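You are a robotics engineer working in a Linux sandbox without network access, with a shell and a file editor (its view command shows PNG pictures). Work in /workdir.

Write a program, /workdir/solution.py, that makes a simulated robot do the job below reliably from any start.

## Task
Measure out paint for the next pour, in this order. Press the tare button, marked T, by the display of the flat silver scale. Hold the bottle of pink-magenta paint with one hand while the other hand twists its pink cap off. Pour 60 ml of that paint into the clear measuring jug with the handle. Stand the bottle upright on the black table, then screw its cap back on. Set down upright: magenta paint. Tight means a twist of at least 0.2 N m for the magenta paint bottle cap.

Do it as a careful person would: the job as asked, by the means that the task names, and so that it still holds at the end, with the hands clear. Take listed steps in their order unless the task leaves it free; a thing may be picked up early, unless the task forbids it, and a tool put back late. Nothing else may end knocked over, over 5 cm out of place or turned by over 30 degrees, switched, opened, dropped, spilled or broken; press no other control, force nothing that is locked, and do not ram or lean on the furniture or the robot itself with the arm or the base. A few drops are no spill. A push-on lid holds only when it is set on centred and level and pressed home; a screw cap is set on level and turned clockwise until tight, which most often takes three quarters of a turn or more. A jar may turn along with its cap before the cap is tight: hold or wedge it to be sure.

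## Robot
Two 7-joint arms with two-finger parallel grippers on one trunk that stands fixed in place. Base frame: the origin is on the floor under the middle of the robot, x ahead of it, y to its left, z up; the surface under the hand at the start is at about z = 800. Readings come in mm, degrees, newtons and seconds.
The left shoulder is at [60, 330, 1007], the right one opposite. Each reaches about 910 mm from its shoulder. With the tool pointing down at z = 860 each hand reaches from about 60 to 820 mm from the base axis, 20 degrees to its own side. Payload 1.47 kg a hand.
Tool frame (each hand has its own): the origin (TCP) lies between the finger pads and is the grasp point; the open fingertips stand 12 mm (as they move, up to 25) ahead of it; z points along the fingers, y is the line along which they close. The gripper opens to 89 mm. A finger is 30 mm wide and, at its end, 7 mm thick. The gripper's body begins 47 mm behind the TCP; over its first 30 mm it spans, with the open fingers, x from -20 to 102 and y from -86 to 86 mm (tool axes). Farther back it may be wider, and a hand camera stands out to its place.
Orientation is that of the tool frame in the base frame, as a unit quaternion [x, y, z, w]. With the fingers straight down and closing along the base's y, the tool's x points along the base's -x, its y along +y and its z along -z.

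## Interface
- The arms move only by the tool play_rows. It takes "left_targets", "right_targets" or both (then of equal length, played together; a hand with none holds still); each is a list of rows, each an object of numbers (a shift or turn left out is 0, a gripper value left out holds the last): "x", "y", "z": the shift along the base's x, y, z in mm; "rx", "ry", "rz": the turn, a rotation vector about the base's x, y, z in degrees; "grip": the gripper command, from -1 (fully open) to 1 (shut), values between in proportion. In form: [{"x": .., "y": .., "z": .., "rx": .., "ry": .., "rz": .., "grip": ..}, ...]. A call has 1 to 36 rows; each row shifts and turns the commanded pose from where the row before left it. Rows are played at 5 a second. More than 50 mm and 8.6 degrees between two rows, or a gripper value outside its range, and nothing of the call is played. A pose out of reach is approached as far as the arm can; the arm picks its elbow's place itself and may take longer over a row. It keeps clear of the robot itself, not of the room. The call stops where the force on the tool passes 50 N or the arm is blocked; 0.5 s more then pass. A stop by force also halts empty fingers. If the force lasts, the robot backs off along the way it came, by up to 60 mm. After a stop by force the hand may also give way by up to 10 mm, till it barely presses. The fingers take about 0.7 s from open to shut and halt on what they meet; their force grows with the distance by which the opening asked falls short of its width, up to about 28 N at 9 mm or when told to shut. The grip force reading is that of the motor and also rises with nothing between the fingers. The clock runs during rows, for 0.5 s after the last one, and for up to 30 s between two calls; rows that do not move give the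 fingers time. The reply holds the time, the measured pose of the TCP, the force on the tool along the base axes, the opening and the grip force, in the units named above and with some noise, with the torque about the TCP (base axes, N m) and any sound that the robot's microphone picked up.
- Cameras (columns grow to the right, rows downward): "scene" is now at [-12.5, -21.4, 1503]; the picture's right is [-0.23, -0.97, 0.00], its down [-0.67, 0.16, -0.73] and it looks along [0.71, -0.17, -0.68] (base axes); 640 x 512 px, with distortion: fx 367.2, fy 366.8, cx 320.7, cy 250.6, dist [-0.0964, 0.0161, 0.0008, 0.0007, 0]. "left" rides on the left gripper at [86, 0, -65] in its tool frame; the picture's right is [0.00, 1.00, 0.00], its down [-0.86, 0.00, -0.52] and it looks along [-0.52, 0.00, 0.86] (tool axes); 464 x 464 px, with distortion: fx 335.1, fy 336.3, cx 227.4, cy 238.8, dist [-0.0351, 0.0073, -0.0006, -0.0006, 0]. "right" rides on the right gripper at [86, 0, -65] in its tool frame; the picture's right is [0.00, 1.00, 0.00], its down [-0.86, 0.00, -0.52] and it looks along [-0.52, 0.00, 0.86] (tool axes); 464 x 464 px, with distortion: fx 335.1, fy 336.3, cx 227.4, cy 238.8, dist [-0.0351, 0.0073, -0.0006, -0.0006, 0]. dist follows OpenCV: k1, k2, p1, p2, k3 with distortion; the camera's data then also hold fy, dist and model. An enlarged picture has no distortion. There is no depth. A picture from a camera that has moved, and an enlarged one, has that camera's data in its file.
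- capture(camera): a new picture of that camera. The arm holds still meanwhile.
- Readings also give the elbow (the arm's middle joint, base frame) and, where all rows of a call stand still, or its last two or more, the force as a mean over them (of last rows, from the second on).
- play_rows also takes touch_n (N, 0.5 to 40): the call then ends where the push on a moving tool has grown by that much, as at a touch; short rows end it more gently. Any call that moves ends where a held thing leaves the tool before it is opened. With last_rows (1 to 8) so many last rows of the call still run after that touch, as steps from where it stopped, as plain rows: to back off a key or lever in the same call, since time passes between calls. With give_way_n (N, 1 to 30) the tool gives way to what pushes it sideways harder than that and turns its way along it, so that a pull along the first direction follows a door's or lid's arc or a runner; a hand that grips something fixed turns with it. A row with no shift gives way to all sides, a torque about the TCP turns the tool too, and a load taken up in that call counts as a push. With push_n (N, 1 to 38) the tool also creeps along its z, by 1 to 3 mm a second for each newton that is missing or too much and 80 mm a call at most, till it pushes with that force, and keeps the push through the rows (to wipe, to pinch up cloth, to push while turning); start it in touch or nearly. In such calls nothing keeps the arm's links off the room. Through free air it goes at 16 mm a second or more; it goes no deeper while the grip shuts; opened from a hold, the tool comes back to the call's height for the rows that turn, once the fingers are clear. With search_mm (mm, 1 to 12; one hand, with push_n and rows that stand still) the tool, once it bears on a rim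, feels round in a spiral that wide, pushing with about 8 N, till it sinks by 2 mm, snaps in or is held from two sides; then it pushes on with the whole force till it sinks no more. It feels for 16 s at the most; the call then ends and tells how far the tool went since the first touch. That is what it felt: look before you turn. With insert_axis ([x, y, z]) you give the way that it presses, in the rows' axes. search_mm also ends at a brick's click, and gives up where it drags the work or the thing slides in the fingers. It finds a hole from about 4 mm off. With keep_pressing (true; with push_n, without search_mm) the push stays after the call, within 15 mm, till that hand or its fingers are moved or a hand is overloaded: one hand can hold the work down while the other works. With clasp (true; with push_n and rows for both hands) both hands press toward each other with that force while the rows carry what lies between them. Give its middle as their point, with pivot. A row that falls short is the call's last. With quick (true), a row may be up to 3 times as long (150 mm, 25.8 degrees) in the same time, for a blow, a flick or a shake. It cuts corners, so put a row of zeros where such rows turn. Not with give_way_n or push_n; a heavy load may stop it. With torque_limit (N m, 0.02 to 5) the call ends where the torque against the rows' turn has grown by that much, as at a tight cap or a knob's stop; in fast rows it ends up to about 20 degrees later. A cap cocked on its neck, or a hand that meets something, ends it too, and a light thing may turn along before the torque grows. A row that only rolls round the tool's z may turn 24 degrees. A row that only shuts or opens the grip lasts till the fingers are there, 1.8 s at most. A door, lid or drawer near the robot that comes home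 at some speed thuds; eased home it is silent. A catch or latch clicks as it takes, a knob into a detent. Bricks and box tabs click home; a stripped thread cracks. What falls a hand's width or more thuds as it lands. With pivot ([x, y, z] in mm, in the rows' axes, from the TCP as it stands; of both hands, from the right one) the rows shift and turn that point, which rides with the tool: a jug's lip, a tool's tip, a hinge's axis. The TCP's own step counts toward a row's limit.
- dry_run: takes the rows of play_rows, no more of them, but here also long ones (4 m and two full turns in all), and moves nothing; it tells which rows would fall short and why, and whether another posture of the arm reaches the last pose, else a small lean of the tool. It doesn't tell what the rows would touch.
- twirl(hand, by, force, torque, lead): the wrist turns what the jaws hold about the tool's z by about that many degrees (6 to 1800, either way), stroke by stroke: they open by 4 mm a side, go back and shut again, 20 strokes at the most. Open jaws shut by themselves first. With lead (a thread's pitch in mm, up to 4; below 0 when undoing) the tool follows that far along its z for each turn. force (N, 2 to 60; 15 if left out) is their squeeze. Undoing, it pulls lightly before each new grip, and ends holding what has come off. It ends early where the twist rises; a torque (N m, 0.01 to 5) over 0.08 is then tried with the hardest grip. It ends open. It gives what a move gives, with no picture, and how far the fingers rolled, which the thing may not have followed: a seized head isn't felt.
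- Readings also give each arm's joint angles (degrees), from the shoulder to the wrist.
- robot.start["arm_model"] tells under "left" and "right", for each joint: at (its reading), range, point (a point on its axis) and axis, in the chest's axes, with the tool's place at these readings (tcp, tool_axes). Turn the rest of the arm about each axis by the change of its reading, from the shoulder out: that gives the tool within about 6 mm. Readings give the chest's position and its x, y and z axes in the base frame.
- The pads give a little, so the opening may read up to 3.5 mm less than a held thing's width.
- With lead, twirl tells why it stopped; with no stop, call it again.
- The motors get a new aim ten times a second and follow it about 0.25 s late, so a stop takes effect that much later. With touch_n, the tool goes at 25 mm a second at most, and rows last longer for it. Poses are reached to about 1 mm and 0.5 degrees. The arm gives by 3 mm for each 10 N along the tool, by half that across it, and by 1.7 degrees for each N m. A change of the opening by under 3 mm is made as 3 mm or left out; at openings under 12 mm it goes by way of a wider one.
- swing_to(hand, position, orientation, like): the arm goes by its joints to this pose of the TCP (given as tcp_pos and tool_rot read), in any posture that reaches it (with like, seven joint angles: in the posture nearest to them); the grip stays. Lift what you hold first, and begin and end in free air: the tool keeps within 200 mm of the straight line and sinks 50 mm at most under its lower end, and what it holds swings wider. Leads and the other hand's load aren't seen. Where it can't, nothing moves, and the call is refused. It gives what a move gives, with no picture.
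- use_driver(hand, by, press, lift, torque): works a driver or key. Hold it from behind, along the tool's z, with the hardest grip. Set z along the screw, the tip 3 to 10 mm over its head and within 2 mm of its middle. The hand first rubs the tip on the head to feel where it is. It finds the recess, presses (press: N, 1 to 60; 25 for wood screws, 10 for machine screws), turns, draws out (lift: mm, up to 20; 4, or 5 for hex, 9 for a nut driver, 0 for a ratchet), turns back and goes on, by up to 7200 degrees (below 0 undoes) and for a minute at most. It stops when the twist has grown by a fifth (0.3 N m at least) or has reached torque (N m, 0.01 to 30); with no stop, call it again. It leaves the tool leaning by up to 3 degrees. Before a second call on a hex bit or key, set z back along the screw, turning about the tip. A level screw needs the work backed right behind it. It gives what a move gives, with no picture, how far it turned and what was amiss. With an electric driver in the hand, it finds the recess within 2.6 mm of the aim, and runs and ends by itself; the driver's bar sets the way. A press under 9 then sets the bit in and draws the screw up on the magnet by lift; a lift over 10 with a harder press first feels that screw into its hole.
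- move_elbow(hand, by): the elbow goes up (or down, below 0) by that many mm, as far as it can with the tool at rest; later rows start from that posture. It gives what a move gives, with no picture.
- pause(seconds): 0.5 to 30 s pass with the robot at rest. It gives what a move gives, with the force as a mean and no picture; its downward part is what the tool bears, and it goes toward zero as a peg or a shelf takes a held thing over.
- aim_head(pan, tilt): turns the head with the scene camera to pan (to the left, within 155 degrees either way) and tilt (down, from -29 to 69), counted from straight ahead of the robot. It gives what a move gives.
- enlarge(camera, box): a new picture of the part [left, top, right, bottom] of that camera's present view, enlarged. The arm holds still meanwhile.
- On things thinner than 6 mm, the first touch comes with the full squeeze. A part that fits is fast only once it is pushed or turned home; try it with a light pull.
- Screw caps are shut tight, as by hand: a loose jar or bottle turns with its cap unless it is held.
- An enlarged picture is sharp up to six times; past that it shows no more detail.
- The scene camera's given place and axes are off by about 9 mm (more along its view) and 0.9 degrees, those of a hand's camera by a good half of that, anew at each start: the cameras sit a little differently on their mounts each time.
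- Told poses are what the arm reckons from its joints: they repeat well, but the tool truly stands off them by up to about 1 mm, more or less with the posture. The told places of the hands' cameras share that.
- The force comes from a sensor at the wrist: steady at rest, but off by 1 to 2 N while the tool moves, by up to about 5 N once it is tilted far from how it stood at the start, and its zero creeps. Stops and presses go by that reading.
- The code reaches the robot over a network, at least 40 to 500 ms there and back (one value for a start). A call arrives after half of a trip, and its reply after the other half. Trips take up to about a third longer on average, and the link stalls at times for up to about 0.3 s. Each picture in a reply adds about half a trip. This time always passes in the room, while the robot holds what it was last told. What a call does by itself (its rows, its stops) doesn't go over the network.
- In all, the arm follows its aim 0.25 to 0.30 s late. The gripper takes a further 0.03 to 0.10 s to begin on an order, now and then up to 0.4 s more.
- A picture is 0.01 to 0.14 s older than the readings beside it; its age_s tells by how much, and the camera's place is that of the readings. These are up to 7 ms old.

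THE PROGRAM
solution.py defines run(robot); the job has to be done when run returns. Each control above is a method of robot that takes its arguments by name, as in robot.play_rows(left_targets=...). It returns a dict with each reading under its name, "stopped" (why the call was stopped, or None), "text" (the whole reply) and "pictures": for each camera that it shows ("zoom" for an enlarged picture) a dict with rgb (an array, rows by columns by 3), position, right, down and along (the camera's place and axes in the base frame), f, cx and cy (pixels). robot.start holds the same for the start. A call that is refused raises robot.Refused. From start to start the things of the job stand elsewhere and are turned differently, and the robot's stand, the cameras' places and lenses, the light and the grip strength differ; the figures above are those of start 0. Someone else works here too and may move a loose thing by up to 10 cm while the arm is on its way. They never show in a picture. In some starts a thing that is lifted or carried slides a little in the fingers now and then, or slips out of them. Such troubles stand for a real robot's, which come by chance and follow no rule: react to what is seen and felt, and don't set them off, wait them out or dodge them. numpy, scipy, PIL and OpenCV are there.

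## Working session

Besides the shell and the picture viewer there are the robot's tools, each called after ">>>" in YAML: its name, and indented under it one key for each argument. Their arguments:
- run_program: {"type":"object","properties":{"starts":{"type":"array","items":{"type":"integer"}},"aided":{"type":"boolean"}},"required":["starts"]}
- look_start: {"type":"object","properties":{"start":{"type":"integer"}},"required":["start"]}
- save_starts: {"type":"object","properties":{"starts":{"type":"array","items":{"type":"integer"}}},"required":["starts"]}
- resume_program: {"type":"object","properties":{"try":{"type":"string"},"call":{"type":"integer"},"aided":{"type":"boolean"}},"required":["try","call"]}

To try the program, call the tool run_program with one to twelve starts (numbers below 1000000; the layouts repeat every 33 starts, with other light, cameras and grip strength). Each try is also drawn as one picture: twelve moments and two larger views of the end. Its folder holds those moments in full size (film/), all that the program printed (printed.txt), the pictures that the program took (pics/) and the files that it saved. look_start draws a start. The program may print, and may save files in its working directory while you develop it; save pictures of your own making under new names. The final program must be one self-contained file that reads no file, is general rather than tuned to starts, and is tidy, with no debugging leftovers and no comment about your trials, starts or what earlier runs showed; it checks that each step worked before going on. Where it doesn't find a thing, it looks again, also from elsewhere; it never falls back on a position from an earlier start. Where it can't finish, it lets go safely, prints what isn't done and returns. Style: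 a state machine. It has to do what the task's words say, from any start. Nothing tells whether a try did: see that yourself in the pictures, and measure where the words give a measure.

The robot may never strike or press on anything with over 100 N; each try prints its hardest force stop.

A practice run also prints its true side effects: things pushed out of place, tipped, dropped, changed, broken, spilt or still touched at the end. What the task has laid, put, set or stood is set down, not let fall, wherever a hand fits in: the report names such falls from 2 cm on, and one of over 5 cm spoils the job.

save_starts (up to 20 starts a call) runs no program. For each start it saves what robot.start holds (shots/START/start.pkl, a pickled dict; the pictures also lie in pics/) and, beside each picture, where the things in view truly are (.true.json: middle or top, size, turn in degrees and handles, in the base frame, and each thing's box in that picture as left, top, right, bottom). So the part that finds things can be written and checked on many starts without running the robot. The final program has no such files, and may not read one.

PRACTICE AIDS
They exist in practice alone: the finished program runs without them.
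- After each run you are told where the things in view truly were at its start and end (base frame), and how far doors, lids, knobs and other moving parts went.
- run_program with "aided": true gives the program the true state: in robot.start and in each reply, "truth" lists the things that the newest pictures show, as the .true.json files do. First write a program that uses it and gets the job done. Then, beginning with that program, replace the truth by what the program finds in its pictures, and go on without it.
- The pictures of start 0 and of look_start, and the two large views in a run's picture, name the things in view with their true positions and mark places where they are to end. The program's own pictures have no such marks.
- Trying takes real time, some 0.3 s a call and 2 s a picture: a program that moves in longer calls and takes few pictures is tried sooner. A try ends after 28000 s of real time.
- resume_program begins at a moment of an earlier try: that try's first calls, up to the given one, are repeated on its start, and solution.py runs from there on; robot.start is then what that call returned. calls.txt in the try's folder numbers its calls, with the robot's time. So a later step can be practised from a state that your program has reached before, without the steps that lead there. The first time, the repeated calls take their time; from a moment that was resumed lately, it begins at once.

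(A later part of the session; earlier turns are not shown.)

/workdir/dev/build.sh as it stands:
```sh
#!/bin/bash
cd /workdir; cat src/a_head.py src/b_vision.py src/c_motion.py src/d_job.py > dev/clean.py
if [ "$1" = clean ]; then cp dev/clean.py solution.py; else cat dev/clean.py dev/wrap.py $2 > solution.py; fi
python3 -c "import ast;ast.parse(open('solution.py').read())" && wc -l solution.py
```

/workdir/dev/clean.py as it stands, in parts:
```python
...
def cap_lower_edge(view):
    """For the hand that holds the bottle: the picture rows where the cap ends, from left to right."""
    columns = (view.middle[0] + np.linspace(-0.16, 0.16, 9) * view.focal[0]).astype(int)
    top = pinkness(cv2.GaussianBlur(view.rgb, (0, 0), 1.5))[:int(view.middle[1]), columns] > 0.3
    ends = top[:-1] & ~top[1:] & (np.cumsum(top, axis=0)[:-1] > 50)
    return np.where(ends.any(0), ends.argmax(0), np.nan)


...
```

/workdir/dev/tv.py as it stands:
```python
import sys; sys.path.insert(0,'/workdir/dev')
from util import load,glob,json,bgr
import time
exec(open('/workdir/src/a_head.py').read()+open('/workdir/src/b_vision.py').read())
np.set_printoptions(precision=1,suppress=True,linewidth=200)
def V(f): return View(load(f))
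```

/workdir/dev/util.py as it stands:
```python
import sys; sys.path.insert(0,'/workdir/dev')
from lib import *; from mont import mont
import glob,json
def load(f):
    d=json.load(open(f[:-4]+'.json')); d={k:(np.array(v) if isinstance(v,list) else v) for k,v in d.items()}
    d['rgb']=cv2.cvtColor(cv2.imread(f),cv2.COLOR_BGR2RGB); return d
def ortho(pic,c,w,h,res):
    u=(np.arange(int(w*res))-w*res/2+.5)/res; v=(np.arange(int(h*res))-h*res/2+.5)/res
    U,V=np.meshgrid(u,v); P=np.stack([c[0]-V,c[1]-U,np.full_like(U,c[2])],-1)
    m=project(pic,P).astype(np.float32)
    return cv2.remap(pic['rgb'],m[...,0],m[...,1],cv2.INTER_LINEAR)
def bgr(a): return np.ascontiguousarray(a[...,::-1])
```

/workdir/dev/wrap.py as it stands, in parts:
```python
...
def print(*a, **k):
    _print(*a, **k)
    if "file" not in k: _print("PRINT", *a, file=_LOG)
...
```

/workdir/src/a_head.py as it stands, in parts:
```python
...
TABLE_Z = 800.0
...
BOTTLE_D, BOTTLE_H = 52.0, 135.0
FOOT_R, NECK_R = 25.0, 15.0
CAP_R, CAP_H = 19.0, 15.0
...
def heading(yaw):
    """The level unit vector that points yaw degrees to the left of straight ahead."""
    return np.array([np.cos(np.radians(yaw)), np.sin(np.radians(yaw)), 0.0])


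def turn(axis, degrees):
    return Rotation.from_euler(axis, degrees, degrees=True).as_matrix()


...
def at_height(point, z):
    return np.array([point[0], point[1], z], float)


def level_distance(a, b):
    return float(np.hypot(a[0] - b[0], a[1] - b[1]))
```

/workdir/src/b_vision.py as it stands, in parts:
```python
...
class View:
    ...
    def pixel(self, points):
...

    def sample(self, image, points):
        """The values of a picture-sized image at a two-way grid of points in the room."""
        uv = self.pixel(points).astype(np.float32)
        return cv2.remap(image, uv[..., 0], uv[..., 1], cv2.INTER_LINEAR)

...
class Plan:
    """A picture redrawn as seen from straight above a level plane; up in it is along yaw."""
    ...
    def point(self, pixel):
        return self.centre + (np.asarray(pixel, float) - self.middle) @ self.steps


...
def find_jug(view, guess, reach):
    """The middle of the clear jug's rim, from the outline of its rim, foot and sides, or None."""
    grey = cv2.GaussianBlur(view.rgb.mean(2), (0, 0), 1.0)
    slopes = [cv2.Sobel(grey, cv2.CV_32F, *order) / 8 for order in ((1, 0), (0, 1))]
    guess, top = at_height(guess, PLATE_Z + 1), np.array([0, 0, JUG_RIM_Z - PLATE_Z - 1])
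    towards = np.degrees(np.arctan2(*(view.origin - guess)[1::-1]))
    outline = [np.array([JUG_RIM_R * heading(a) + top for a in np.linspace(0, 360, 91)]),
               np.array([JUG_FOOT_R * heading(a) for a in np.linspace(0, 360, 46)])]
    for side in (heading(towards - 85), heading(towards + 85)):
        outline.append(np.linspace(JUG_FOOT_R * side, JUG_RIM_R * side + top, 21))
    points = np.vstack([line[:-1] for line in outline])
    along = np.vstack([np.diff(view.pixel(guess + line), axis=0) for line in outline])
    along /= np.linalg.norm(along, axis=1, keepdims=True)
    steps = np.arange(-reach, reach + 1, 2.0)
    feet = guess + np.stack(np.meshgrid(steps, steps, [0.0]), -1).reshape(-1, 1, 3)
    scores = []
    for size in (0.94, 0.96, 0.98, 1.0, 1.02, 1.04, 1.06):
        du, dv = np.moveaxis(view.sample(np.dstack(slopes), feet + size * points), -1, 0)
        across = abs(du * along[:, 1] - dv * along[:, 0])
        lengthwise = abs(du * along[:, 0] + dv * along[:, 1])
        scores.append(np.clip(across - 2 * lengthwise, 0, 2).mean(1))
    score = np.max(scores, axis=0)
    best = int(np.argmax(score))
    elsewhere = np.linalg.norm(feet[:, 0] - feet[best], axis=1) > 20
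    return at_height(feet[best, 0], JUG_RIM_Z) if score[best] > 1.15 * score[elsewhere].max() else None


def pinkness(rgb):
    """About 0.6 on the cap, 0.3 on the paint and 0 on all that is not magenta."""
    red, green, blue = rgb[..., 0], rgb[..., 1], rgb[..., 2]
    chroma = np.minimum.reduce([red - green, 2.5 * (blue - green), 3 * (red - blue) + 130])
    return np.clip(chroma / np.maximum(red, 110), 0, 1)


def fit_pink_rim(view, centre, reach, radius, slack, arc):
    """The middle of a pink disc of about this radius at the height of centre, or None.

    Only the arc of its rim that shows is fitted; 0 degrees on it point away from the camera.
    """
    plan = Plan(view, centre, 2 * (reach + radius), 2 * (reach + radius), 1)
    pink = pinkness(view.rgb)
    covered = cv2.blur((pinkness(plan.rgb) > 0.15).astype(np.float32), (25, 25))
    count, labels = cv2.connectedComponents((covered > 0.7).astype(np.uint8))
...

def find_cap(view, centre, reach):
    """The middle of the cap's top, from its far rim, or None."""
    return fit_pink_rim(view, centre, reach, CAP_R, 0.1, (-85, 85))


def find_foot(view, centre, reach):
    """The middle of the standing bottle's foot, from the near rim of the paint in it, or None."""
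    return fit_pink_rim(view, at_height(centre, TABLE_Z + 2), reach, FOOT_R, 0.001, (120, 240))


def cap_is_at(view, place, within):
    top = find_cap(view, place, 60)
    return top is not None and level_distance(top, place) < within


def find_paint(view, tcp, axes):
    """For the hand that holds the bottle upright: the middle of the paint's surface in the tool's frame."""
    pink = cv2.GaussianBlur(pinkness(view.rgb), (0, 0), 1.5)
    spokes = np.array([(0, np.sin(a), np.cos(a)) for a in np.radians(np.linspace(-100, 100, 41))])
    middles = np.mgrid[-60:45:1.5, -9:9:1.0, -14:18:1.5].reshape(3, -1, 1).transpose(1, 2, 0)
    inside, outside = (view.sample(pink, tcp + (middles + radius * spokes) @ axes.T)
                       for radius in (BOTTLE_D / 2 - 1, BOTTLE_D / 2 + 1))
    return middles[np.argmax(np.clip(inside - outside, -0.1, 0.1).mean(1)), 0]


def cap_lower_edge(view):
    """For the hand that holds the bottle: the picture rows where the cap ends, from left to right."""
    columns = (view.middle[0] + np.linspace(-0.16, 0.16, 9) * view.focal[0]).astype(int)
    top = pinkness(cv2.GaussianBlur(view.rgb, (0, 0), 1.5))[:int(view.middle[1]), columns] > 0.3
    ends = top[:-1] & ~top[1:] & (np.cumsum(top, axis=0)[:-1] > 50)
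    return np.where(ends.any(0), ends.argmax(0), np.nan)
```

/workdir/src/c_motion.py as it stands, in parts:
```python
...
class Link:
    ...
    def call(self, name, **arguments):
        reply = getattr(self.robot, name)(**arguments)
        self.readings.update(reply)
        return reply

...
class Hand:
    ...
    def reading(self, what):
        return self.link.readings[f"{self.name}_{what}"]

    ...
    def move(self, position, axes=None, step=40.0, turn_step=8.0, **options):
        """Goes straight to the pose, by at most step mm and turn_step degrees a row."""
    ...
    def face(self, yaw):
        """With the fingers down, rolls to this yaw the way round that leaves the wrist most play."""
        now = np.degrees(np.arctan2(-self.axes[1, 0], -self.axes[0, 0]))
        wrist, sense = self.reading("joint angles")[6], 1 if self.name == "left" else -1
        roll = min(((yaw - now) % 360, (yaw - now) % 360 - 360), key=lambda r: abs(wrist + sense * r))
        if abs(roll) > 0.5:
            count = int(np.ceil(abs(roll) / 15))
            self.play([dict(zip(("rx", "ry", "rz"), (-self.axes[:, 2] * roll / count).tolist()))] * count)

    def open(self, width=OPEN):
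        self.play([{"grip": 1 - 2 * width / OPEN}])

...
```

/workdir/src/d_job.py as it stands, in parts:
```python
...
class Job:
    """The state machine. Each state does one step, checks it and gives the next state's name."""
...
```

View /workdir/dev/m.jpg

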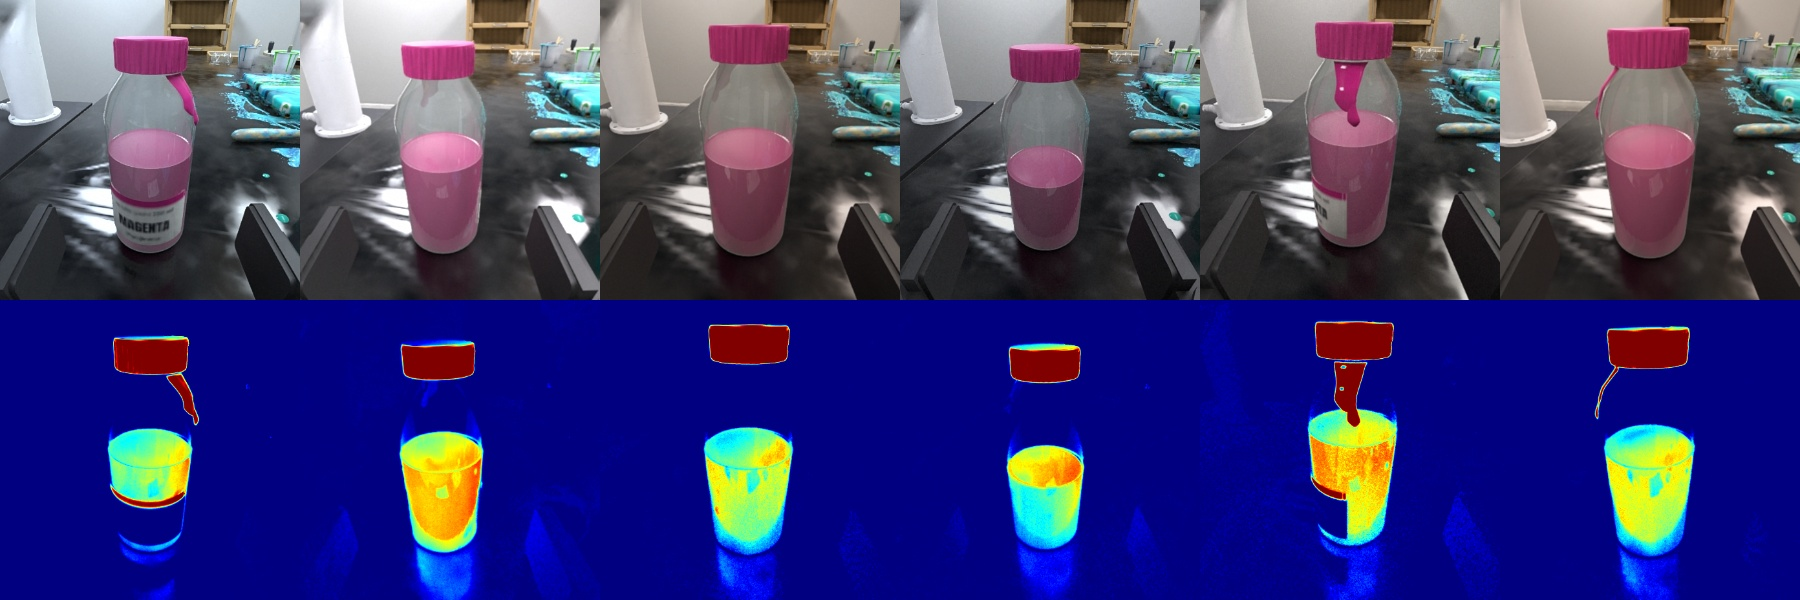

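```bash
cd /workdir; python3 - <<'E'
p='src/b_vision.py'; s=open(p).read()
a=s.index('def fit_pink_rim'); b=s.index('def cap_lower_edge')
s=s[:a]+'''def find_cap(view, centre, reach):
    """The middle of the cap's top at the height of centre, or None.

    What is under the top shows on the camera's side of it, so only the far rim is fitted.
    """
    plan = Plan(view, centre, 2 * (reach + CAP_R), 2 * (reach + CAP_R), 1)
    pink = pinkness(view.rgb)
    covered = cv2.blur((pinkness(plan.rgb) > 0.15).astype(np.float32), (25, 25))
    count, labels = cv2.connectedComponents((covered > 0.7).astype(np.uint8))
    radii = np.arange(0.5 * CAP_R, 1.5 * CAP_R, 0.2)
    best, best_fit = None, 0.65
    for label in range(1, count):
        inner = plan.point(np.argwhere(labels == label)[:, ::-1])
        away = bearing(inner.mean(0) - view.origin)
        depth = inner @ heading(away)
        middle = inner[depth > depth.max() - 8].mean(0) - (CAP_R - 12) * heading(away)
        spokes = np.array([heading(away + a) for a in np.linspace(-85, 85, 35)])
        for _ in range(3):
            profile = view.sample(pink, middle + spokes[:, None] * radii[:, None])
            fall = -np.gradient(cv2.GaussianBlur(profile, (15, 1), 3), axis=1)
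            rim = (middle + spokes * radii[fall.argmax(1), None])[:, :2]
            circle = least_squares(lambda c: np.linalg.norm(rim - c[:2], axis=1) - c[2],
                                   [*middle[:2], CAP_R], loss="cauchy", f_scale=0.5,
                                   bounds=([-np.inf, -np.inf, 0.9 * CAP_R], [np.inf, np.inf, 1.1 * CAP_R]))
            middle = at_height(circle.x, centre[2])
        grain = np.linalg.norm(middle - view.origin) / view.focal[0]
        fit = np.mean(abs(circle.fun) < 0.7 + 0.6 * grain)
        if fit > best_fit:
            best, best_fit = middle, fit
    return best


def cap_is_at(view, place, within):
    top = find_cap(view, place, 60)
    return top is not None and level_distance(top, place) < within


def best_rim(view, image, middles, spokes, radius, most):
    """Of the circles round these middles, the one across which the image falls best, and by how much."""
    inside, outside = (view.sample(image, middles[:, None] + r * spokes) for r in (radius - 1, radius + 1))
    score = np.clip(inside - outside, -most, most).mean(1)
    return middles[np.argmax(score)], score.max()


def find_foot(view, guess, reach):
    """The middle of the standing bottle's foot, from its near rim against the dark table, or None."""
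    brightness = np.log(cv2.GaussianBlur(view.rgb.mean(2), (0, 0), 1.0) + 10)
    foot = at_height(guess, TABLE_Z + 1)
    for span, step in ((reach, 1.5), (5, 0.25)):
        spokes = np.array([heading(bearing(view.origin - foot) + a) for a in np.linspace(-65, 65, 41)])
        shifts = np.mgrid[-span:span:step, -span:span:step, :1].reshape(3, -1).T
        foot, contrast = best_rim(view, brightness, foot + shifts, spokes, FOOT_R, 1.5)
    column = view.sample(pinkness(view.rgb), foot + np.mgrid[:1, :1, :90].T[:, 0])
    return foot if contrast > 0.3 and np.sum(column > 0.15) > 10 else None


def find_paint(view, tcp, axes):
    """For the hand that holds the bottle upright: the middle of the paint's surface in the tool's frame."""
    pink = cv2.GaussianBlur(pinkness(view.rgb), (0, 0), 1.5)
    spokes = np.array([(0, np.sin(a), np.cos(a)) for a in np.radians(np.linspace(-100, 100, 41))])
    middles = np.mgrid[-60:45:1.5, -9:9:1.0, -14:18:1.5].reshape(3, -1).T
    middle, _ = best_rim(view, pink, tcp + middles @ axes.T, spokes @ axes.T, BOTTLE_D / 2, 0.1)
    return (middle - tcp) @ axes


'''+s[b:]
s=s.replace("np.degrees(np.arctan2(*(view.origin - guess)[1::-1]))","bearing(view.origin - guess)")
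open(p,'w').write(s)
p='src/a_head.py'; s=open(p).read()
s=s.replace('''def turn(axis''','''def bearing(vector):
    """The yaw of a vector."""
    return float(np.degrees(np.arctan2(vector[1], vector[0])))


def turn(axis''')
open(p,'w').write(s)
p='src/c_motion.py'; s=open(p).read()
s=s.replace("now = np.degrees(np.arctan2(-self.axes[1, 0], -self.axes[0, 0]))","now = bearing(-self.axes[:, 0])")
open(p,'w').write(s)
E
cat > dev/t6.py <<'E'
from tv import *
import re
_b=best_rim
last=[0]
def best_rim(*a):
    r=_b(*a); last[0]=r[1]; return r
find_foot.__globals__['best_rim']=best_rim
def tcp_of(v):
    C=np.array([[0,1,0],[-0.857,0,-0.515],[-0.515,0,0.857]])
    axes=v.axes.T@C
    return v.origin-axes@np.array([86,0,-65]),axes
ims=[]
for s in (2,0,1,10,3,6):
  tr=[re.search(r'\[tle (\[.*?\])',l).group(1) for l in open(f'/workdir/runs/016_start{s}/log.txt') if re.search(r'(hold_bottle|regrip_bottle) capture',l) and 'tle [' in l]
  print(s,tr[:4])
  k=0
  for f in sorted(glob.glob(f'/workdir/runs/016_start{s}/pics/*_right.png')):
    v=V(f); t,a=tcp_of(v)
    if abs(v.origin[2]-944)<3 and a[2,0]>0.99:
      g=t+62*heading(100)
      r=find_foot(v,g,30); c=last[0]; r2=find_foot(v,g+(40,-30,0),120)
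      if r is not None or r2 is not None: 
        print('  ',f[-14:],t,r,round(float(c),2),r2); k+=1
        if k<3:
          im=v.rgb[...,::-1].astype(np.uint8).copy()
          for u in v.pixel([r+25*heading(x) for x in range(0,360,15)]): cv2.circle(im,(int(u[0]),int(u[1])),1,(0,255,0),-1)
          ims.append(im[200:440,110:350])
      else: print('  ',f[-14:],t,'none',round(float(c),2))
cv2.imwrite('m.jpg',np.vstack([np.hstack(ims[0:12:2]),np.hstack(ims[1:12:2])]))
E
cd dev; python3 t6.py
```

```text
2 ['[419.0, -25.0, 867.0]', '[419.0, -25.0, 867.0]', '[419.0, -24.0, 867.0]', '[419.0, -24.0, 867.0]']
   /081_right.png [429.4 -85.9 857.1] [420.4 -29.6 801. ] 1.08 [420.4 -29.6 801. ]
   /132_right.png [428.9 -85.3 856.8] [420.2 -29.  801. ] 1.07 [420.2 -29.  801. ]
   /175_right.png [429.3 -85.5 857.3] [420.6 -29.1 801. ] 1.08 [420.6 -29.1 801. ]
   /217_right.png [429.5 -85.6 857.4] [421.2 -30.  801. ] 1.08 None
   /259_right.png [429.  -85.9 857.3] [419.5 -29.3 801. ] 1.07 [419.3 -29.3 801. ]
   /300_right.png [429.4 -85.6 857.2] [420.4 -30.  801. ] 1.08 None
0 ['[368.0, 25.0, 867.0]', '[368.0, 25.0, 867.0]', '[369.0, 27.0, 867.0]', '[369.0, 27.0, 867.0]']
   /077_right.png [379.3 -37.2 857.6] [366.1  17.8 801. ] 0.97 None
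   /086_right.png [368.8  22.2 857.2] none 0.14
   /114_right.png [368.5  22.5 857.2] none 0.13
   /228_right.png [379.8 -37.1 857.3] [367.6  20.2 801. ] 0.94 None
   /231_right.png [380.3 -34.9 857.3] [367.3  20.1 801. ] 0.96 None
   /275_right.png [370.3  23.9 857.2] [376.8  49.9 801. ] 0.62 None
1 ['[369.0, 24.0, 867.0]', '[369.0, 24.0, 867.0]', '[369.0, 23.0, 867.0]']
   /078_right.png [379.2 -36.6 857.1] [369.9  17.  801. ] 0.95 [369.9  17.  801. ]
   /083_right.png [369.2  22.4 857.5] [391.4  51.4 801. ] 0.54 None
   /114_right.png [368.8  22.7 857.5] [391.   51.8 801. ] 0.55 None
   /236_right.png [379.3 -36.5 858. ] [370.2  16.1 801. ] 0.95 None
10 ['[418.0, -26.0, 867.0]', '[418.0, -26.0, 867.0]', '[419.0, -27.0, 867.0]']
   /078_right.png [430.7 -86.4 857.4] [419.  -28.4 801. ] 1.11 None
   /086_right.png [418.9 -26.8 858.3] none 0.21
   /118_right.png [418.7 -26.6 858.3] none 0.22
   /256_right.png [429.8 -85.8 857.9] [420.3 -28.5 801. ] 1.11 None
   /302_right.png [420.5 -27.7 858. ] none 0.15
3 ['[368.0, 24.0, 867.0]', '[368.0, 24.0, 867.0]', '[369.0, 24.0, 867.0]']
   /086_right.png [379.8 -35.8 858.1] [370.8  26.  801. ] 0.93 None
   /093_right.png [369.2  22.8 856.9] [357.2  48.9 801. ] 0.33 None
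   /123_right.png [369.4  22.9 857.1] none 0.28
   /241_right.png [379.  -35.4 857.2] [372.8  26.4 801. ] 0.92 None
6 ['[368.0, 75.0, 867.0]', '[368.0, 75.0, 867.0]', '[368.0, 76.0, 867.0]']
   /082_right.png [377.8  14.  857.5] [370.3  66.3 801. ] 0.98 [370.3  66.3 801. ]
   /088_right.png [368.   72.9 857.4] none 0.13
   /122_right.png [368.1  72.9 857.4] none 0.14
   /251_right.png [378.3  14.5 857.6] [370.8  67.6 801. ] 0.97 [370.8  67.6 801. ]
   /309_right.png [368.4  74.2 857.8] [385.9 102.3 801. ] 0.69 None
```

View /workdir/dev/m.jpg

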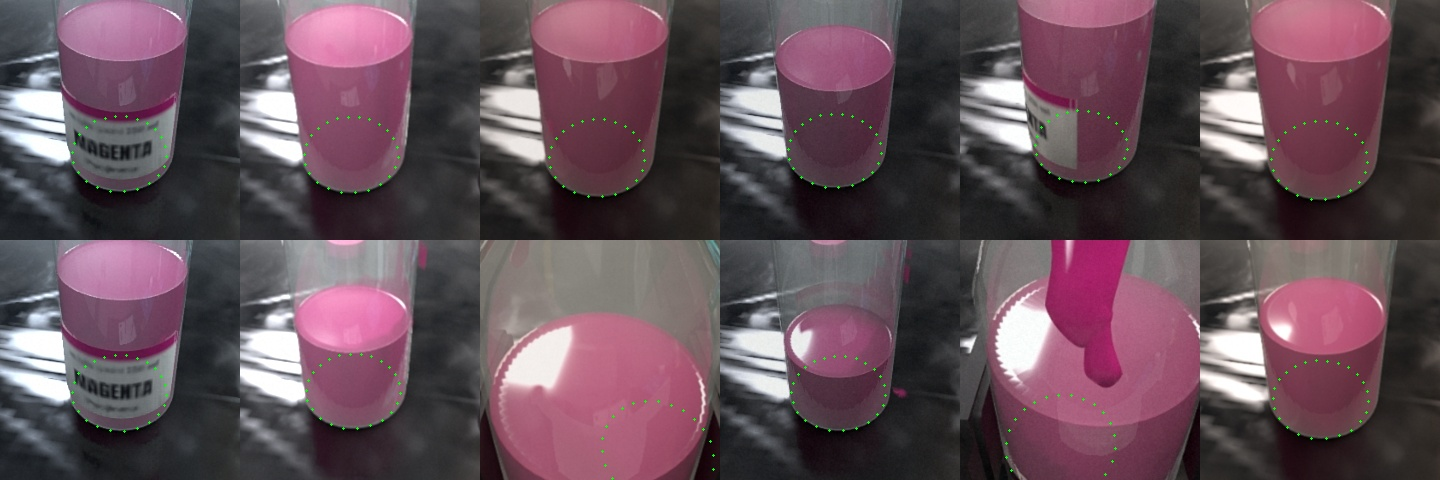

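```bash
cd /workdir; python3 - <<'E'
p='src/b_vision.py'; s=open(p).read()
s=s.replace('''    def sample(self, image, points):''','''    def sample(self, image, points, border=cv2.BORDER_CONSTANT):''').replace("uv[..., 1], cv2.INTER_LINEAR)","uv[..., 1], cv2.INTER_LINEAR, borderMode=border)")
s=s.replace("""    inside, outside = (view.sample(image, middles[:, None] + r * spokes) for r in (radius - 1, radius + 1))
""","""    inside, outside = (view.sample(image, middles[:, None] + r * spokes, cv2.BORDER_REPLICATE)
                       for r in (radius - 1, radius + 1))
""").replace("contrast > 0.3 and","contrast > 0.4 and")
open(p,'w').write(s)
E
cd dev; python3 t6.py | grep -v none | cut -c1-120; cd ..
cat > dev/x2.py <<'E'
def run(robot):
    j=Job(robot); h=j.left
    def rep(tag):
        r=j.link.call("capture",camera="right")
        print(tag,j.link.readings['t'],h.position,h.reading('gripper_width'),h.reading('ft_force'),[(t['centre'],t['tilt']) for t in r['truth'] if 'magenta' in t['name']])
    rep('start')
    p=h.position
    h.move(at_height(p,949),step=1.5,touch_n=4); rep('touch')
    r=j.link.call("play_rows",left_targets=[{}]*3,push_n=8,search_mm=5); print(r['text']); rep('search')
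    r=j.link.call("twirl",hand="left",by=1080,lead=3,force=40,torque=0.4); print(r['stopped'],r.get('fingers rolled')); rep('twirl')
E
dev/build.sh dev dev/x2.py
```

```text
2 ['[419.0, -25.0, 867.0]', '[419.0, -25.0, 867.0]', '[419.0, -24.0, 867.0]', '[419.0, -24.0, 867.0]']
   /081_right.png [429.4 -85.9 857.1] [420.4 -29.6 801. ] 1.08 [420.4 -29.6 801. ]
   /132_right.png [428.9 -85.3 856.8] [420.2 -29.  801. ] 1.07 [420.2 -29.  801. ]
   /175_right.png [429.3 -85.5 857.3] [420.6 -29.1 801. ] 1.08 [420.6 -29.1 801. ]
   /217_right.png [429.5 -85.6 857.4] [421.2 -30.  801. ] 1.08 [421.2 -30.  801. ]
   /259_right.png [429.  -85.9 857.3] [419.5 -29.3 801. ] 1.07 [419.3 -29.3 801. ]
   /300_right.png [429.4 -85.6 857.2] [420.4 -30.  801. ] 1.08 [420.4 -30.  801. ]
0 ['[368.0, 25.0, 867.0]', '[368.0, 25.0, 867.0]', '[369.0, 27.0, 867.0]', '[369.0, 27.0, 867.0]']
   /077_right.png [379.3 -37.2 857.6] [366.1  17.8 801. ] 0.97 [366.1  17.8 801. ]
   /228_right.png [379.8 -37.1 857.3] [367.6  20.2 801. ] 0.94 [367.3  20.2 801. ]
   /231_right.png [380.3 -34.9 857.3] [367.3  20.1 801. ] 0.96 [367.3  20.1 801. ]
1 ['[369.0, 24.0, 867.0]', '[369.0, 24.0, 867.0]', '[369.0, 23.0, 867.0]']
   /078_right.png [379.2 -36.6 857.1] [369.9  17.  801. ] 0.95 [369.9  17.  801. ]
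   /236_right.png [379.3 -36.5 858. ] [370.2  16.1 801. ] 0.95 [370.2  16.1 801. ]
10 ['[418.0, -26.0, 867.0]', '[418.0, -26.0, 867.0]', '[419.0, -27.0, 867.0]']
   /078_right.png [430.7 -86.4 857.4] [419.  -28.4 801. ] 1.11 [419.  -28.4 801. ]
   /256_right.png [429.8 -85.8 857.9] [420.3 -28.5 801. ] 1.11 [420.3 -28.5 801. ]
3 ['[368.0, 24.0, 867.0]', '[368.0, 24.0, 867.0]', '[369.0, 24.0, 867.0]']
   /086_right.png [379.8 -35.8 858.1] [370.8  26.  801. ] 0.93 [370.8  26.  801. ]
   /093_right.png [369.2  22.8 856.9] None 0.33 [359.9  47.1 801. ]
1046 solution.pyTraceback (most recent call last):
  File "/workdir/dev/t6.py", line 26, in <module>
    for u in v.pixel([r+25*heading(x) for x in range(0,360,15)]): cv2.circle(im,(int(u[0]),int(u[1])),1,(0,255,0),-1)
                      ~^~~~~~~~~~~~~~
TypeError: unsupported operand type(s) for +: 'NoneType' and 'float'
```

>>> resume_program:
  try: "016_start3"
  call: 241
  aided: true

```text
start 3: the program ran to its end; ended at 340 s after 7 calls; force stops 0; side effects: bottle magenta is still touched; picture: runs/017_start3/film.png
truly, at the start (base frame, mm): scale tare button middle [394.0, -485.0, 819.0], slid to -0.0 (shut 0.0, open 2.0); magenta paint bottle middle [386.0, -290.0, 867.0], turned -61.0 degrees; measuring jug middle [498.0, -445.0, 890.0], turned -90.0 degrees; painting table middle [700.0, 400.0, 400.0], turned -90.0 degrees; magenta paint bottle cap middle [386.0, -290.0, 931.0], turned -61.0 degrees; aqua stirring stick middle [541.0, 62.0, 853.0], turned -107.0 degrees; aqua paint cup middle [545.0, 73.0, 840.0], turned -90.0 degrees
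truly, at the end (base frame, mm): magenta paint bottle middle [371.0, 26.0, 868.0], turned -65.0 degrees; measuring jug middle [498.0, -445.0, 890.0], turned -90.0 degrees; painting table middle [700.0, 400.0, 400.0], turned -90.0 degrees; magenta paint bottle cap middle [371.0, 26.0, 931.0], turned 35.0 degrees; aqua paint cup middle [545.0, 73.0, 840.0], turned -90.0 degrees; painting spatula middle [581.0, 222.0, 810.0], turned -169.0 degrees; plastic paint spreader middle [670.0, -130.0, 804.0], turned -20.0 degrees
truly, parts that move: scale tare button slides from 0 (shut) to 2 (open) mm: -0 at the start, -0 to 1.2 on the way, -0 at the end
start 300.4 [372.9  23.1 983.3] 37.2 [0.0, 0.1, 0.2] [([371.0, 25.0, 868.0], 0), ([373.0, 25.0, 963.0], 0)]
touch 304.9 [372.8  23.1 962.9] 37.2 [0.0, 0.3, 0.9] [([371.0, 25.0, 868.0], 0), ([372.0, 25.0, 942.0], 0)]
t: 311.5
left_tcp_pos: [371.3, 24.9, 954.1]
left_tool_rot: [0.766, -0.643, 0.003, 0.004]
left_ft_force: [0.0, -0.5, 0.2]
left_mean force: [-0.7, -0.22, 6.87]
left_moment: [0.06, -0.06, 0.02]
left_gripper_width: 37.2
left_grasp_force: 28.0
left_joint angles: [57.4, -5.9, -12.8, 125.6, -1.0, 59.8, -34.8]
left_elbow: [81.1, 319.1, 1303.9]
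right_tcp_pos: [370.8, 25.3, 857.9]
right_tool_rot: [-0.454, -0.541, -0.455, 0.543]
right_ft_force: [-0.7, -1.2, -0.3]
right_mean force: [-0.14, -0.52, -0.71]
right_moment: [0.04, -0.04, -0.15]
right_gripper_width: 51.5
right_grasp_force: 27.5
right_joint angles: [16.6, 28.4, 1.4, 136.2, 97.5, 87.6, -164.7]
right_elbow: [237.1, -276.0, 1240.1]
left joints allow a turn about the tool's z of: [140.0, -210.0]
the left tool went since the first touch: [-1.5, 2.1, -8.7]
chest position: [0.2, 0.0, 1007.0]
chest axes: [[1.0, 0.0, 0.0], [0.0, 1.0, 0.0], [0.0, 0.0, 1.0]]
head pan, tilt: [-25.1, 50.1]
stopped in row 3 (left hand): it sank and bears again, or is held from two sides; the commanded pose is now the measured one
search 311.5 [371.3  24.9 954.1] 37.2 [0.0, -0.5, 0.2] [([371.0, 26.0, 868.0], 0), ([371.0, 26.0, 934.0], 1)]
the twist at the wrist rose to the torque asked for 257.0
twirl 339.6 [371.7  26.5 951.8] 56.1 [0.1, 0.0, 0.0] [([371.0, 26.0, 868.0], 0), ([371.0, 26.0, 931.0], 0)]
```

```bash
cd /workdir/dev; cat > t7.py <<'E'
from tv import *
a=[]
for f in ['/workdir/runs/016_start3/pics/093_right.png']+sorted(glob.glob('/workdir/runs/017_start3/pics/*_right.png'))[-8:]:
    v=V(f); print(f[-14:],cap_lower_edge(v))
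    a.append(cv2.resize(v.rgb[...,::-1].astype(np.uint8),(320,320)))
while len(a)<10: a.append(a[0]*0)
cv2.imwrite('m.jpg',np.vstack([np.hstack(a[:5]),np.hstack(a[5:])]))
E
python3 t7.py; grep -h cap_lower_edge ../runs/016_start*/log.txt
```

```text
/093_right.png [139. 142. 201. 146. 147. 147. 148. 148. 147.]
/277_right.png [nan nan nan nan nan nan nan nan nan]
/279_right.png [51. 51. 51. 51. 52. 52. 52. 52. 53.]
/281_right.png [118. 121. 122. 123. 124. 125. 125. 125. 125.]
/284_right.png [141. 144. 147. 148. 149. 150. 150. 150. 150.]
      cap_lower_edge -> [204. 205. 205. 205. 203. 202. 199. 196. 190.]
      cap_lower_edge -> [203. 203. 203. 203. 202. 200. 197. 194. 188.]
      cap_lower_edge -> [168. 169. 171. 171. 172. 172. 171. 170. 169.]
      cap_lower_edge -> [206. 210. 212. 213. 214. 214. 212. 211. 208.]
      cap_lower_edge -> [207. 210. 212. 214. 214. 214. 212. 211. 208.]
      cap_lower_edge -> [139. 142. 201. 146. 147. 147. 148. 148. 147.]
      cap_lower_edge -> [192. 194. 195. 196. 197. 196. 196. 194. 193.]
      cap_lower_edge -> [189. 191. 192. 193. 193. 193. 192. 191. 189.]
```

View /workdir/dev/m.jpg

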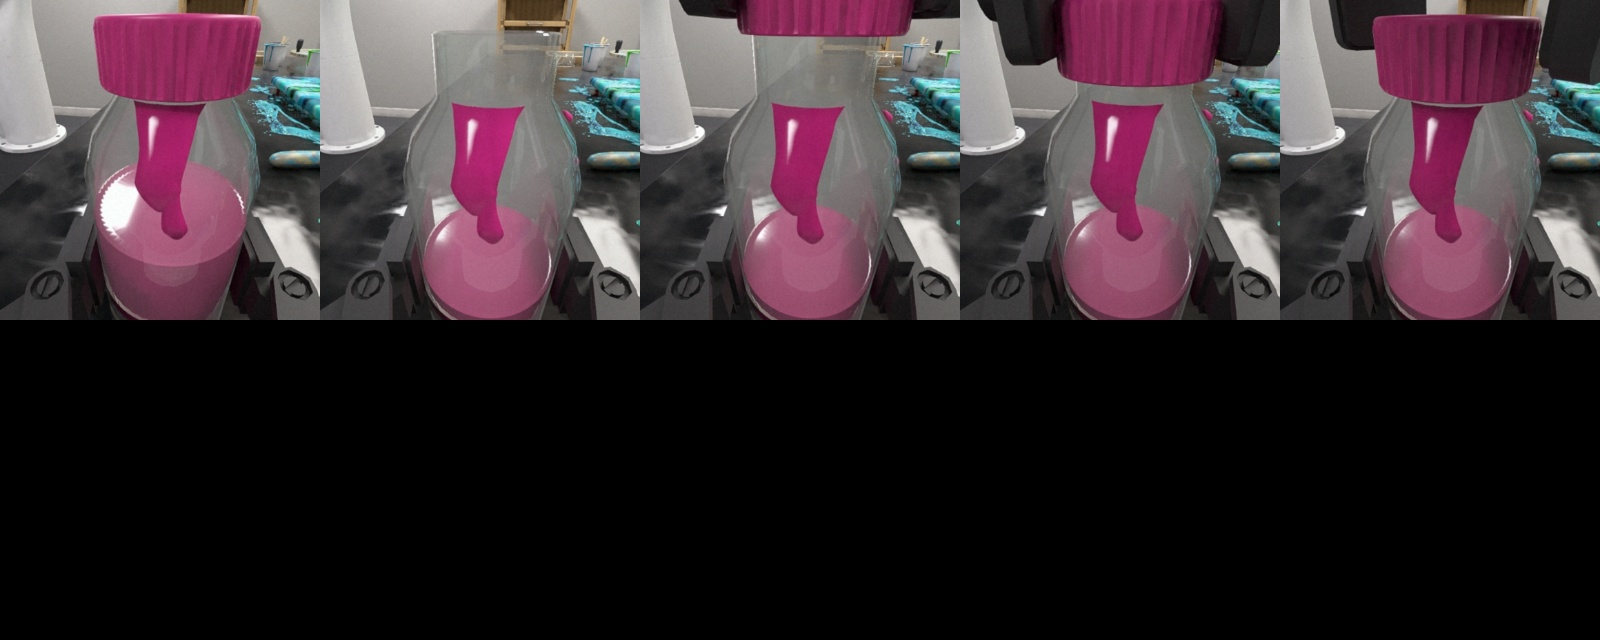

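```bash
cd /workdir; cat > dev/pourlog.py <<'E'
import re,sys
for d in sys.argv[1:]:
    out=[];t=None;q=None
    for l in open(f'/workdir/runs/{d}/log.txt'):
        m=re.match(r'\d+ t=([\d.]+) (\S+)',l)
        if m: t=float(m.group(1)); who=m.group(2)
        m=re.search(r'TILT ([\d.]+)',l)
        if m: q=float(m.group(1))
        m=re.search(r'\[tle \[.*?\] tilt (\d+)',l)
        if m and 'TILT' not in open(f'/workdir/runs/{d}/log.txt').read(): q=int(m.group(1))
        m=re.search(r'read_display -> (\S+)',l)
        if m and who.startswith('pour'): out.append((t,q,m.group(1),'*' if 'rest' in who else ''))
    if not out: continue
    k=next((i for i,o in enumerate(out) if o[2] not in('0','None')),len(out))
    print(d,f't0={out[0][0]} n={len(out)}:',' '.join(f"{o[3]}{o[1]}°:{o[2]}" for o in out[max(0,k-2):]),f'tend={out[-1][0]}')
E
python3 dev/pourlog.py 016_start{0,1,3,6,10}; grep -h -E "heard" runs/016_start*/log.txt | sed -E 's/ p=.*\| heard/ heard/' | cut -c1-200; grep -h "find_paint\|find_jug" runs/016_start{0,1,3,6,10}/log.txt
```

```text
016_start0 t0=174.2 n=43: 78°:0 80°:0 82°:6 82°:14 82°:19 81°:23 82°:25 83°:28 84°:32 84°:37 84°:41 84°:44 85°:47 85°:50 84°:52 85°:54 84°:56 85°:57 84°:58 84°:53 86°:54 87°:54 87°:64 *73°:61 *73°:61 *73°:61 tend=230.8
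016_start1 t0=174.9 n=45: 78°:0 80°:0 82°:5 82°:13 82°:18 82°:22 82°:25 83°:28 84°:33 84°:37 85°:41 85°:45 84°:48 84°:50 85°:52 85°:54 85°:56 84°:57 85°:59 85°:60 84°:60 85°:54 85°:55 87°:57 87°:65 *72°:62 *72°:62 *72°:62 tend=237.0
016_start3 t0=177.2 n=45: 74°:0 76°:0 78°:3 79°:9 79°:14 79°:18 79°:21 80°:24 81°:28 81°:33 81°:37 81°:41 81°:44 82°:46 82°:49 82°:52 82°:54 82°:56 81°:57 82°:58 82°:59 81°:60 81°:60 82°:55 83°:56 84°:58 84°:63 *69°:62 *69°:62 *69°:62 tend=236.8
016_start6 t0=179.1 n=49: 76°:0 78°:0 79°:2 81°:8 81°:14 81°:19 81°:22 81°:25 82°:29 83°:32 83°:36 83°:40 84°:43 84°:47 83°:49 84°:51 84°:53 84°:55 83°:57 84°:58 83°:59 84°:60 83°:60 84°:61 84°:61 84°:62 84°:62 84°:63 84°:63 84°:64 *70°:60 *70°:60 *70°:60 tend=241.2
016_start10 t0=169.8 n=55: 82°:0 84°:0 86°:6 86°:13 85°:18 85°:20 86°:22 87°:25 87°:29 87°:32 87°:36 87°:38 88°:41 88°:44 88°:46 89°:49 88°:51 88°:52 88°:54 88°:55 88°:56 88°:57 89°:58 88°:59 88°:60 88°:60 88°:61 88°:61 88°:61 89°:62 89°:62 90°:63 89°:64 *75°:59 *75°:59 *75°:59 tend=226.8
17 t=22.8 tare play_rows R heard: click [tle [563.0, -130.0, 867.0] tilt 0] [cap [563.0, -130.0, 931.0] tilt 0]
19 t=24.5 tare play_rows R heard: click [tle [305.0, 21.0, 867.0] tilt 0] [cap [305.0, 21.0, 931.0] tilt 0]
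17 t=25.7 tare play_rows R heard: click [tle [446.0, -316.0, 867.0] tilt 0] [cap [446.0, -316.0, 931.0] tilt 0]
17 t=24.4 tare play_rows R heard: click [tle [499.0, -52.0, 867.0] tilt 0]
17 t=23.4 tare play_rows R heard: click [tle [386.0, -290.0, 867.0] tilt 0] [cap [386.0, -290.0, 931.0] tilt 0]
17 t=23.8 tare play_rows R heard: click [tle [467.0, -225.0, 867.0] tilt 0] [cap [467.0, -225.0, 931.0] tilt 0]
29 t=36.4 find_jug>look_for_jug enlarge [tle [563.0, -130.0, 867.0] tilt 0]
      find_jug -> [ 486.2 -426.5  963. ]
      find_paint -> [15.  -3.  -0.5]
      find_paint -> [13.5 -3.   2.5]
      find_jug -> [ 486.2 -426.5  963. ]
      find_paint -> [12.  -3.   5.5]
31 t=38.5 find_jug>look_for_jug enlarge [tle [305.0, 21.0, 867.0] tilt 0] [cap [305.0, 21.0, 931.0] tilt 0]
      find_jug -> [ 519.2 -449.8  963. ]
      find_paint -> [19.5  0.  -3.5]
      find_paint -> [21.  0. -5.]
      find_jug -> [ 515.2 -445.8  963. ]
      find_paint -> [21.  1. -5.]
29 t=37.1 find_jug>look_for_jug enlarge [tle [386.0, -290.0, 867.0] tilt 0] [cap [386.0, -290.0, 931.0] tilt 0]
      find_jug -> [ 499.8 -428.8  963. ]
      find_paint -> [31.5  4.   4. ]
      find_paint -> [33.  5.  1.]
      find_jug -> [ 499.8 -428.8  963. ]
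      find_paint -> [31.5  5.   4. ]
29 t=37.4 find_jug>look_for_jug enlarge [tle [467.0, -225.0, 867.0] tilt 0] [cap [467.0, -225.0, 931.0] tilt 0]
      find_jug -> [ 525.8 -381.5  963. ]
      find_paint -> [22.5  2.  -5. ]
      find_paint -> [22.5  1.  -5. ]
      find_jug -> [ 521.8 -381.5  963. ]
      find_paint -> [22.5  2.  -5. ]
29 t=38.4 find_jug>look_for_jug enlarge [tle [446.0, -316.0, 867.0] tilt 0] [cap [446.0, -316.0, 931.0] tilt 0]
      find_jug -> [ 554.8 -483.5  963. ]
      find_paint -> [-4.5  0.  10. ]
      find_paint -> [-1.5  1.   5.5]
      find_jug -> [ 554.8 -483.5  963. ]
      find_paint -> [-3.  1.  7.]
```

```bash
cd /workdir/dev; grep -h -m2 -E "find_button|LOCATE" ../runs/016_start1/log.txt; for s in 0 1 3 6 10 2; do grep -m1 find_button ../runs/016_start$s/log.txt; grep -m1 LOCATE ../runs/016_start$s/log.txt; done; cat > t7.py <<'E'
from tv import *
import re
a=[]
for s in (0,1,3,6,10,2):
    L=open(f'/workdir/runs/016_start{s}/log.txt').read()
    seen=np.array([float(x) for x in re.search(r'find_button -> \[(.*?)\]',L).group(1).split()])
    jug=np.array([float(x) for x in re.search(r'find_jug -> \[(.*?)\]',L).group(1).split()])
    print(s,jug-seen)
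    for f in sorted(glob.glob(f'/workdir/runs/016_start{s}/pics/*_zoom.png')):
        v=V(f)
        if v.focal[0]<1300: break
    im=v.rgb[...,::-1].astype(np.uint8).copy()
    for c,col in ((jug,(0,255,0)),(at_height(seen+(104,55,0),963),(0,0,255))):
      for u in v.pixel([c+58.5*heading(x) for x in range(0,360,10)]+[at_height(c,819)+47.5*heading(x) for x in range(0,360,10)]): cv2.circle(im,(int(u[0]),int(u[1])),1,col,-1)
    a.append(im[:,64:576])
cv2.imwrite('m.jpg',np.vstack([np.hstack(a[:3]),np.hstack(a[3:])]))
E
python3 t7.py
```

```text
      find_button -> [ 411.2 -506.8  821. ]
      find_button -> [ 395.  -481.3  821. ]
      find_button -> [ 384.2 -485.5  821. ]
   LOCATE -> [ 394.4 -486.   821. ]
      find_button -> [ 411.2 -506.8  821. ]
   LOCATE -> [ 394.5 -485.5  821. ]
      find_button -> [ 395.8 -485.8  821. ]
   LOCATE -> [ 394.6 -484.8  821. ]
      find_button -> [ 415.8 -436.5  821. ]
   LOCATE -> [ 393.4 -435.3  821. ]
      find_button -> [ 448.8 -540.5  821. ]
   LOCATE -> [ 444.9 -535.4  821. ]
      find_button -> [ 457.2 -536.2  821. ]
   LOCATE -> [ 444.  -534.9  821. ]
0 [102.  59. 142.]
1 [108.  57. 142.]
3 [104.  57. 142.]
6 [110.  55. 142.]
10 [106.  57. 142.]
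2 [106.  57. 142.]
```

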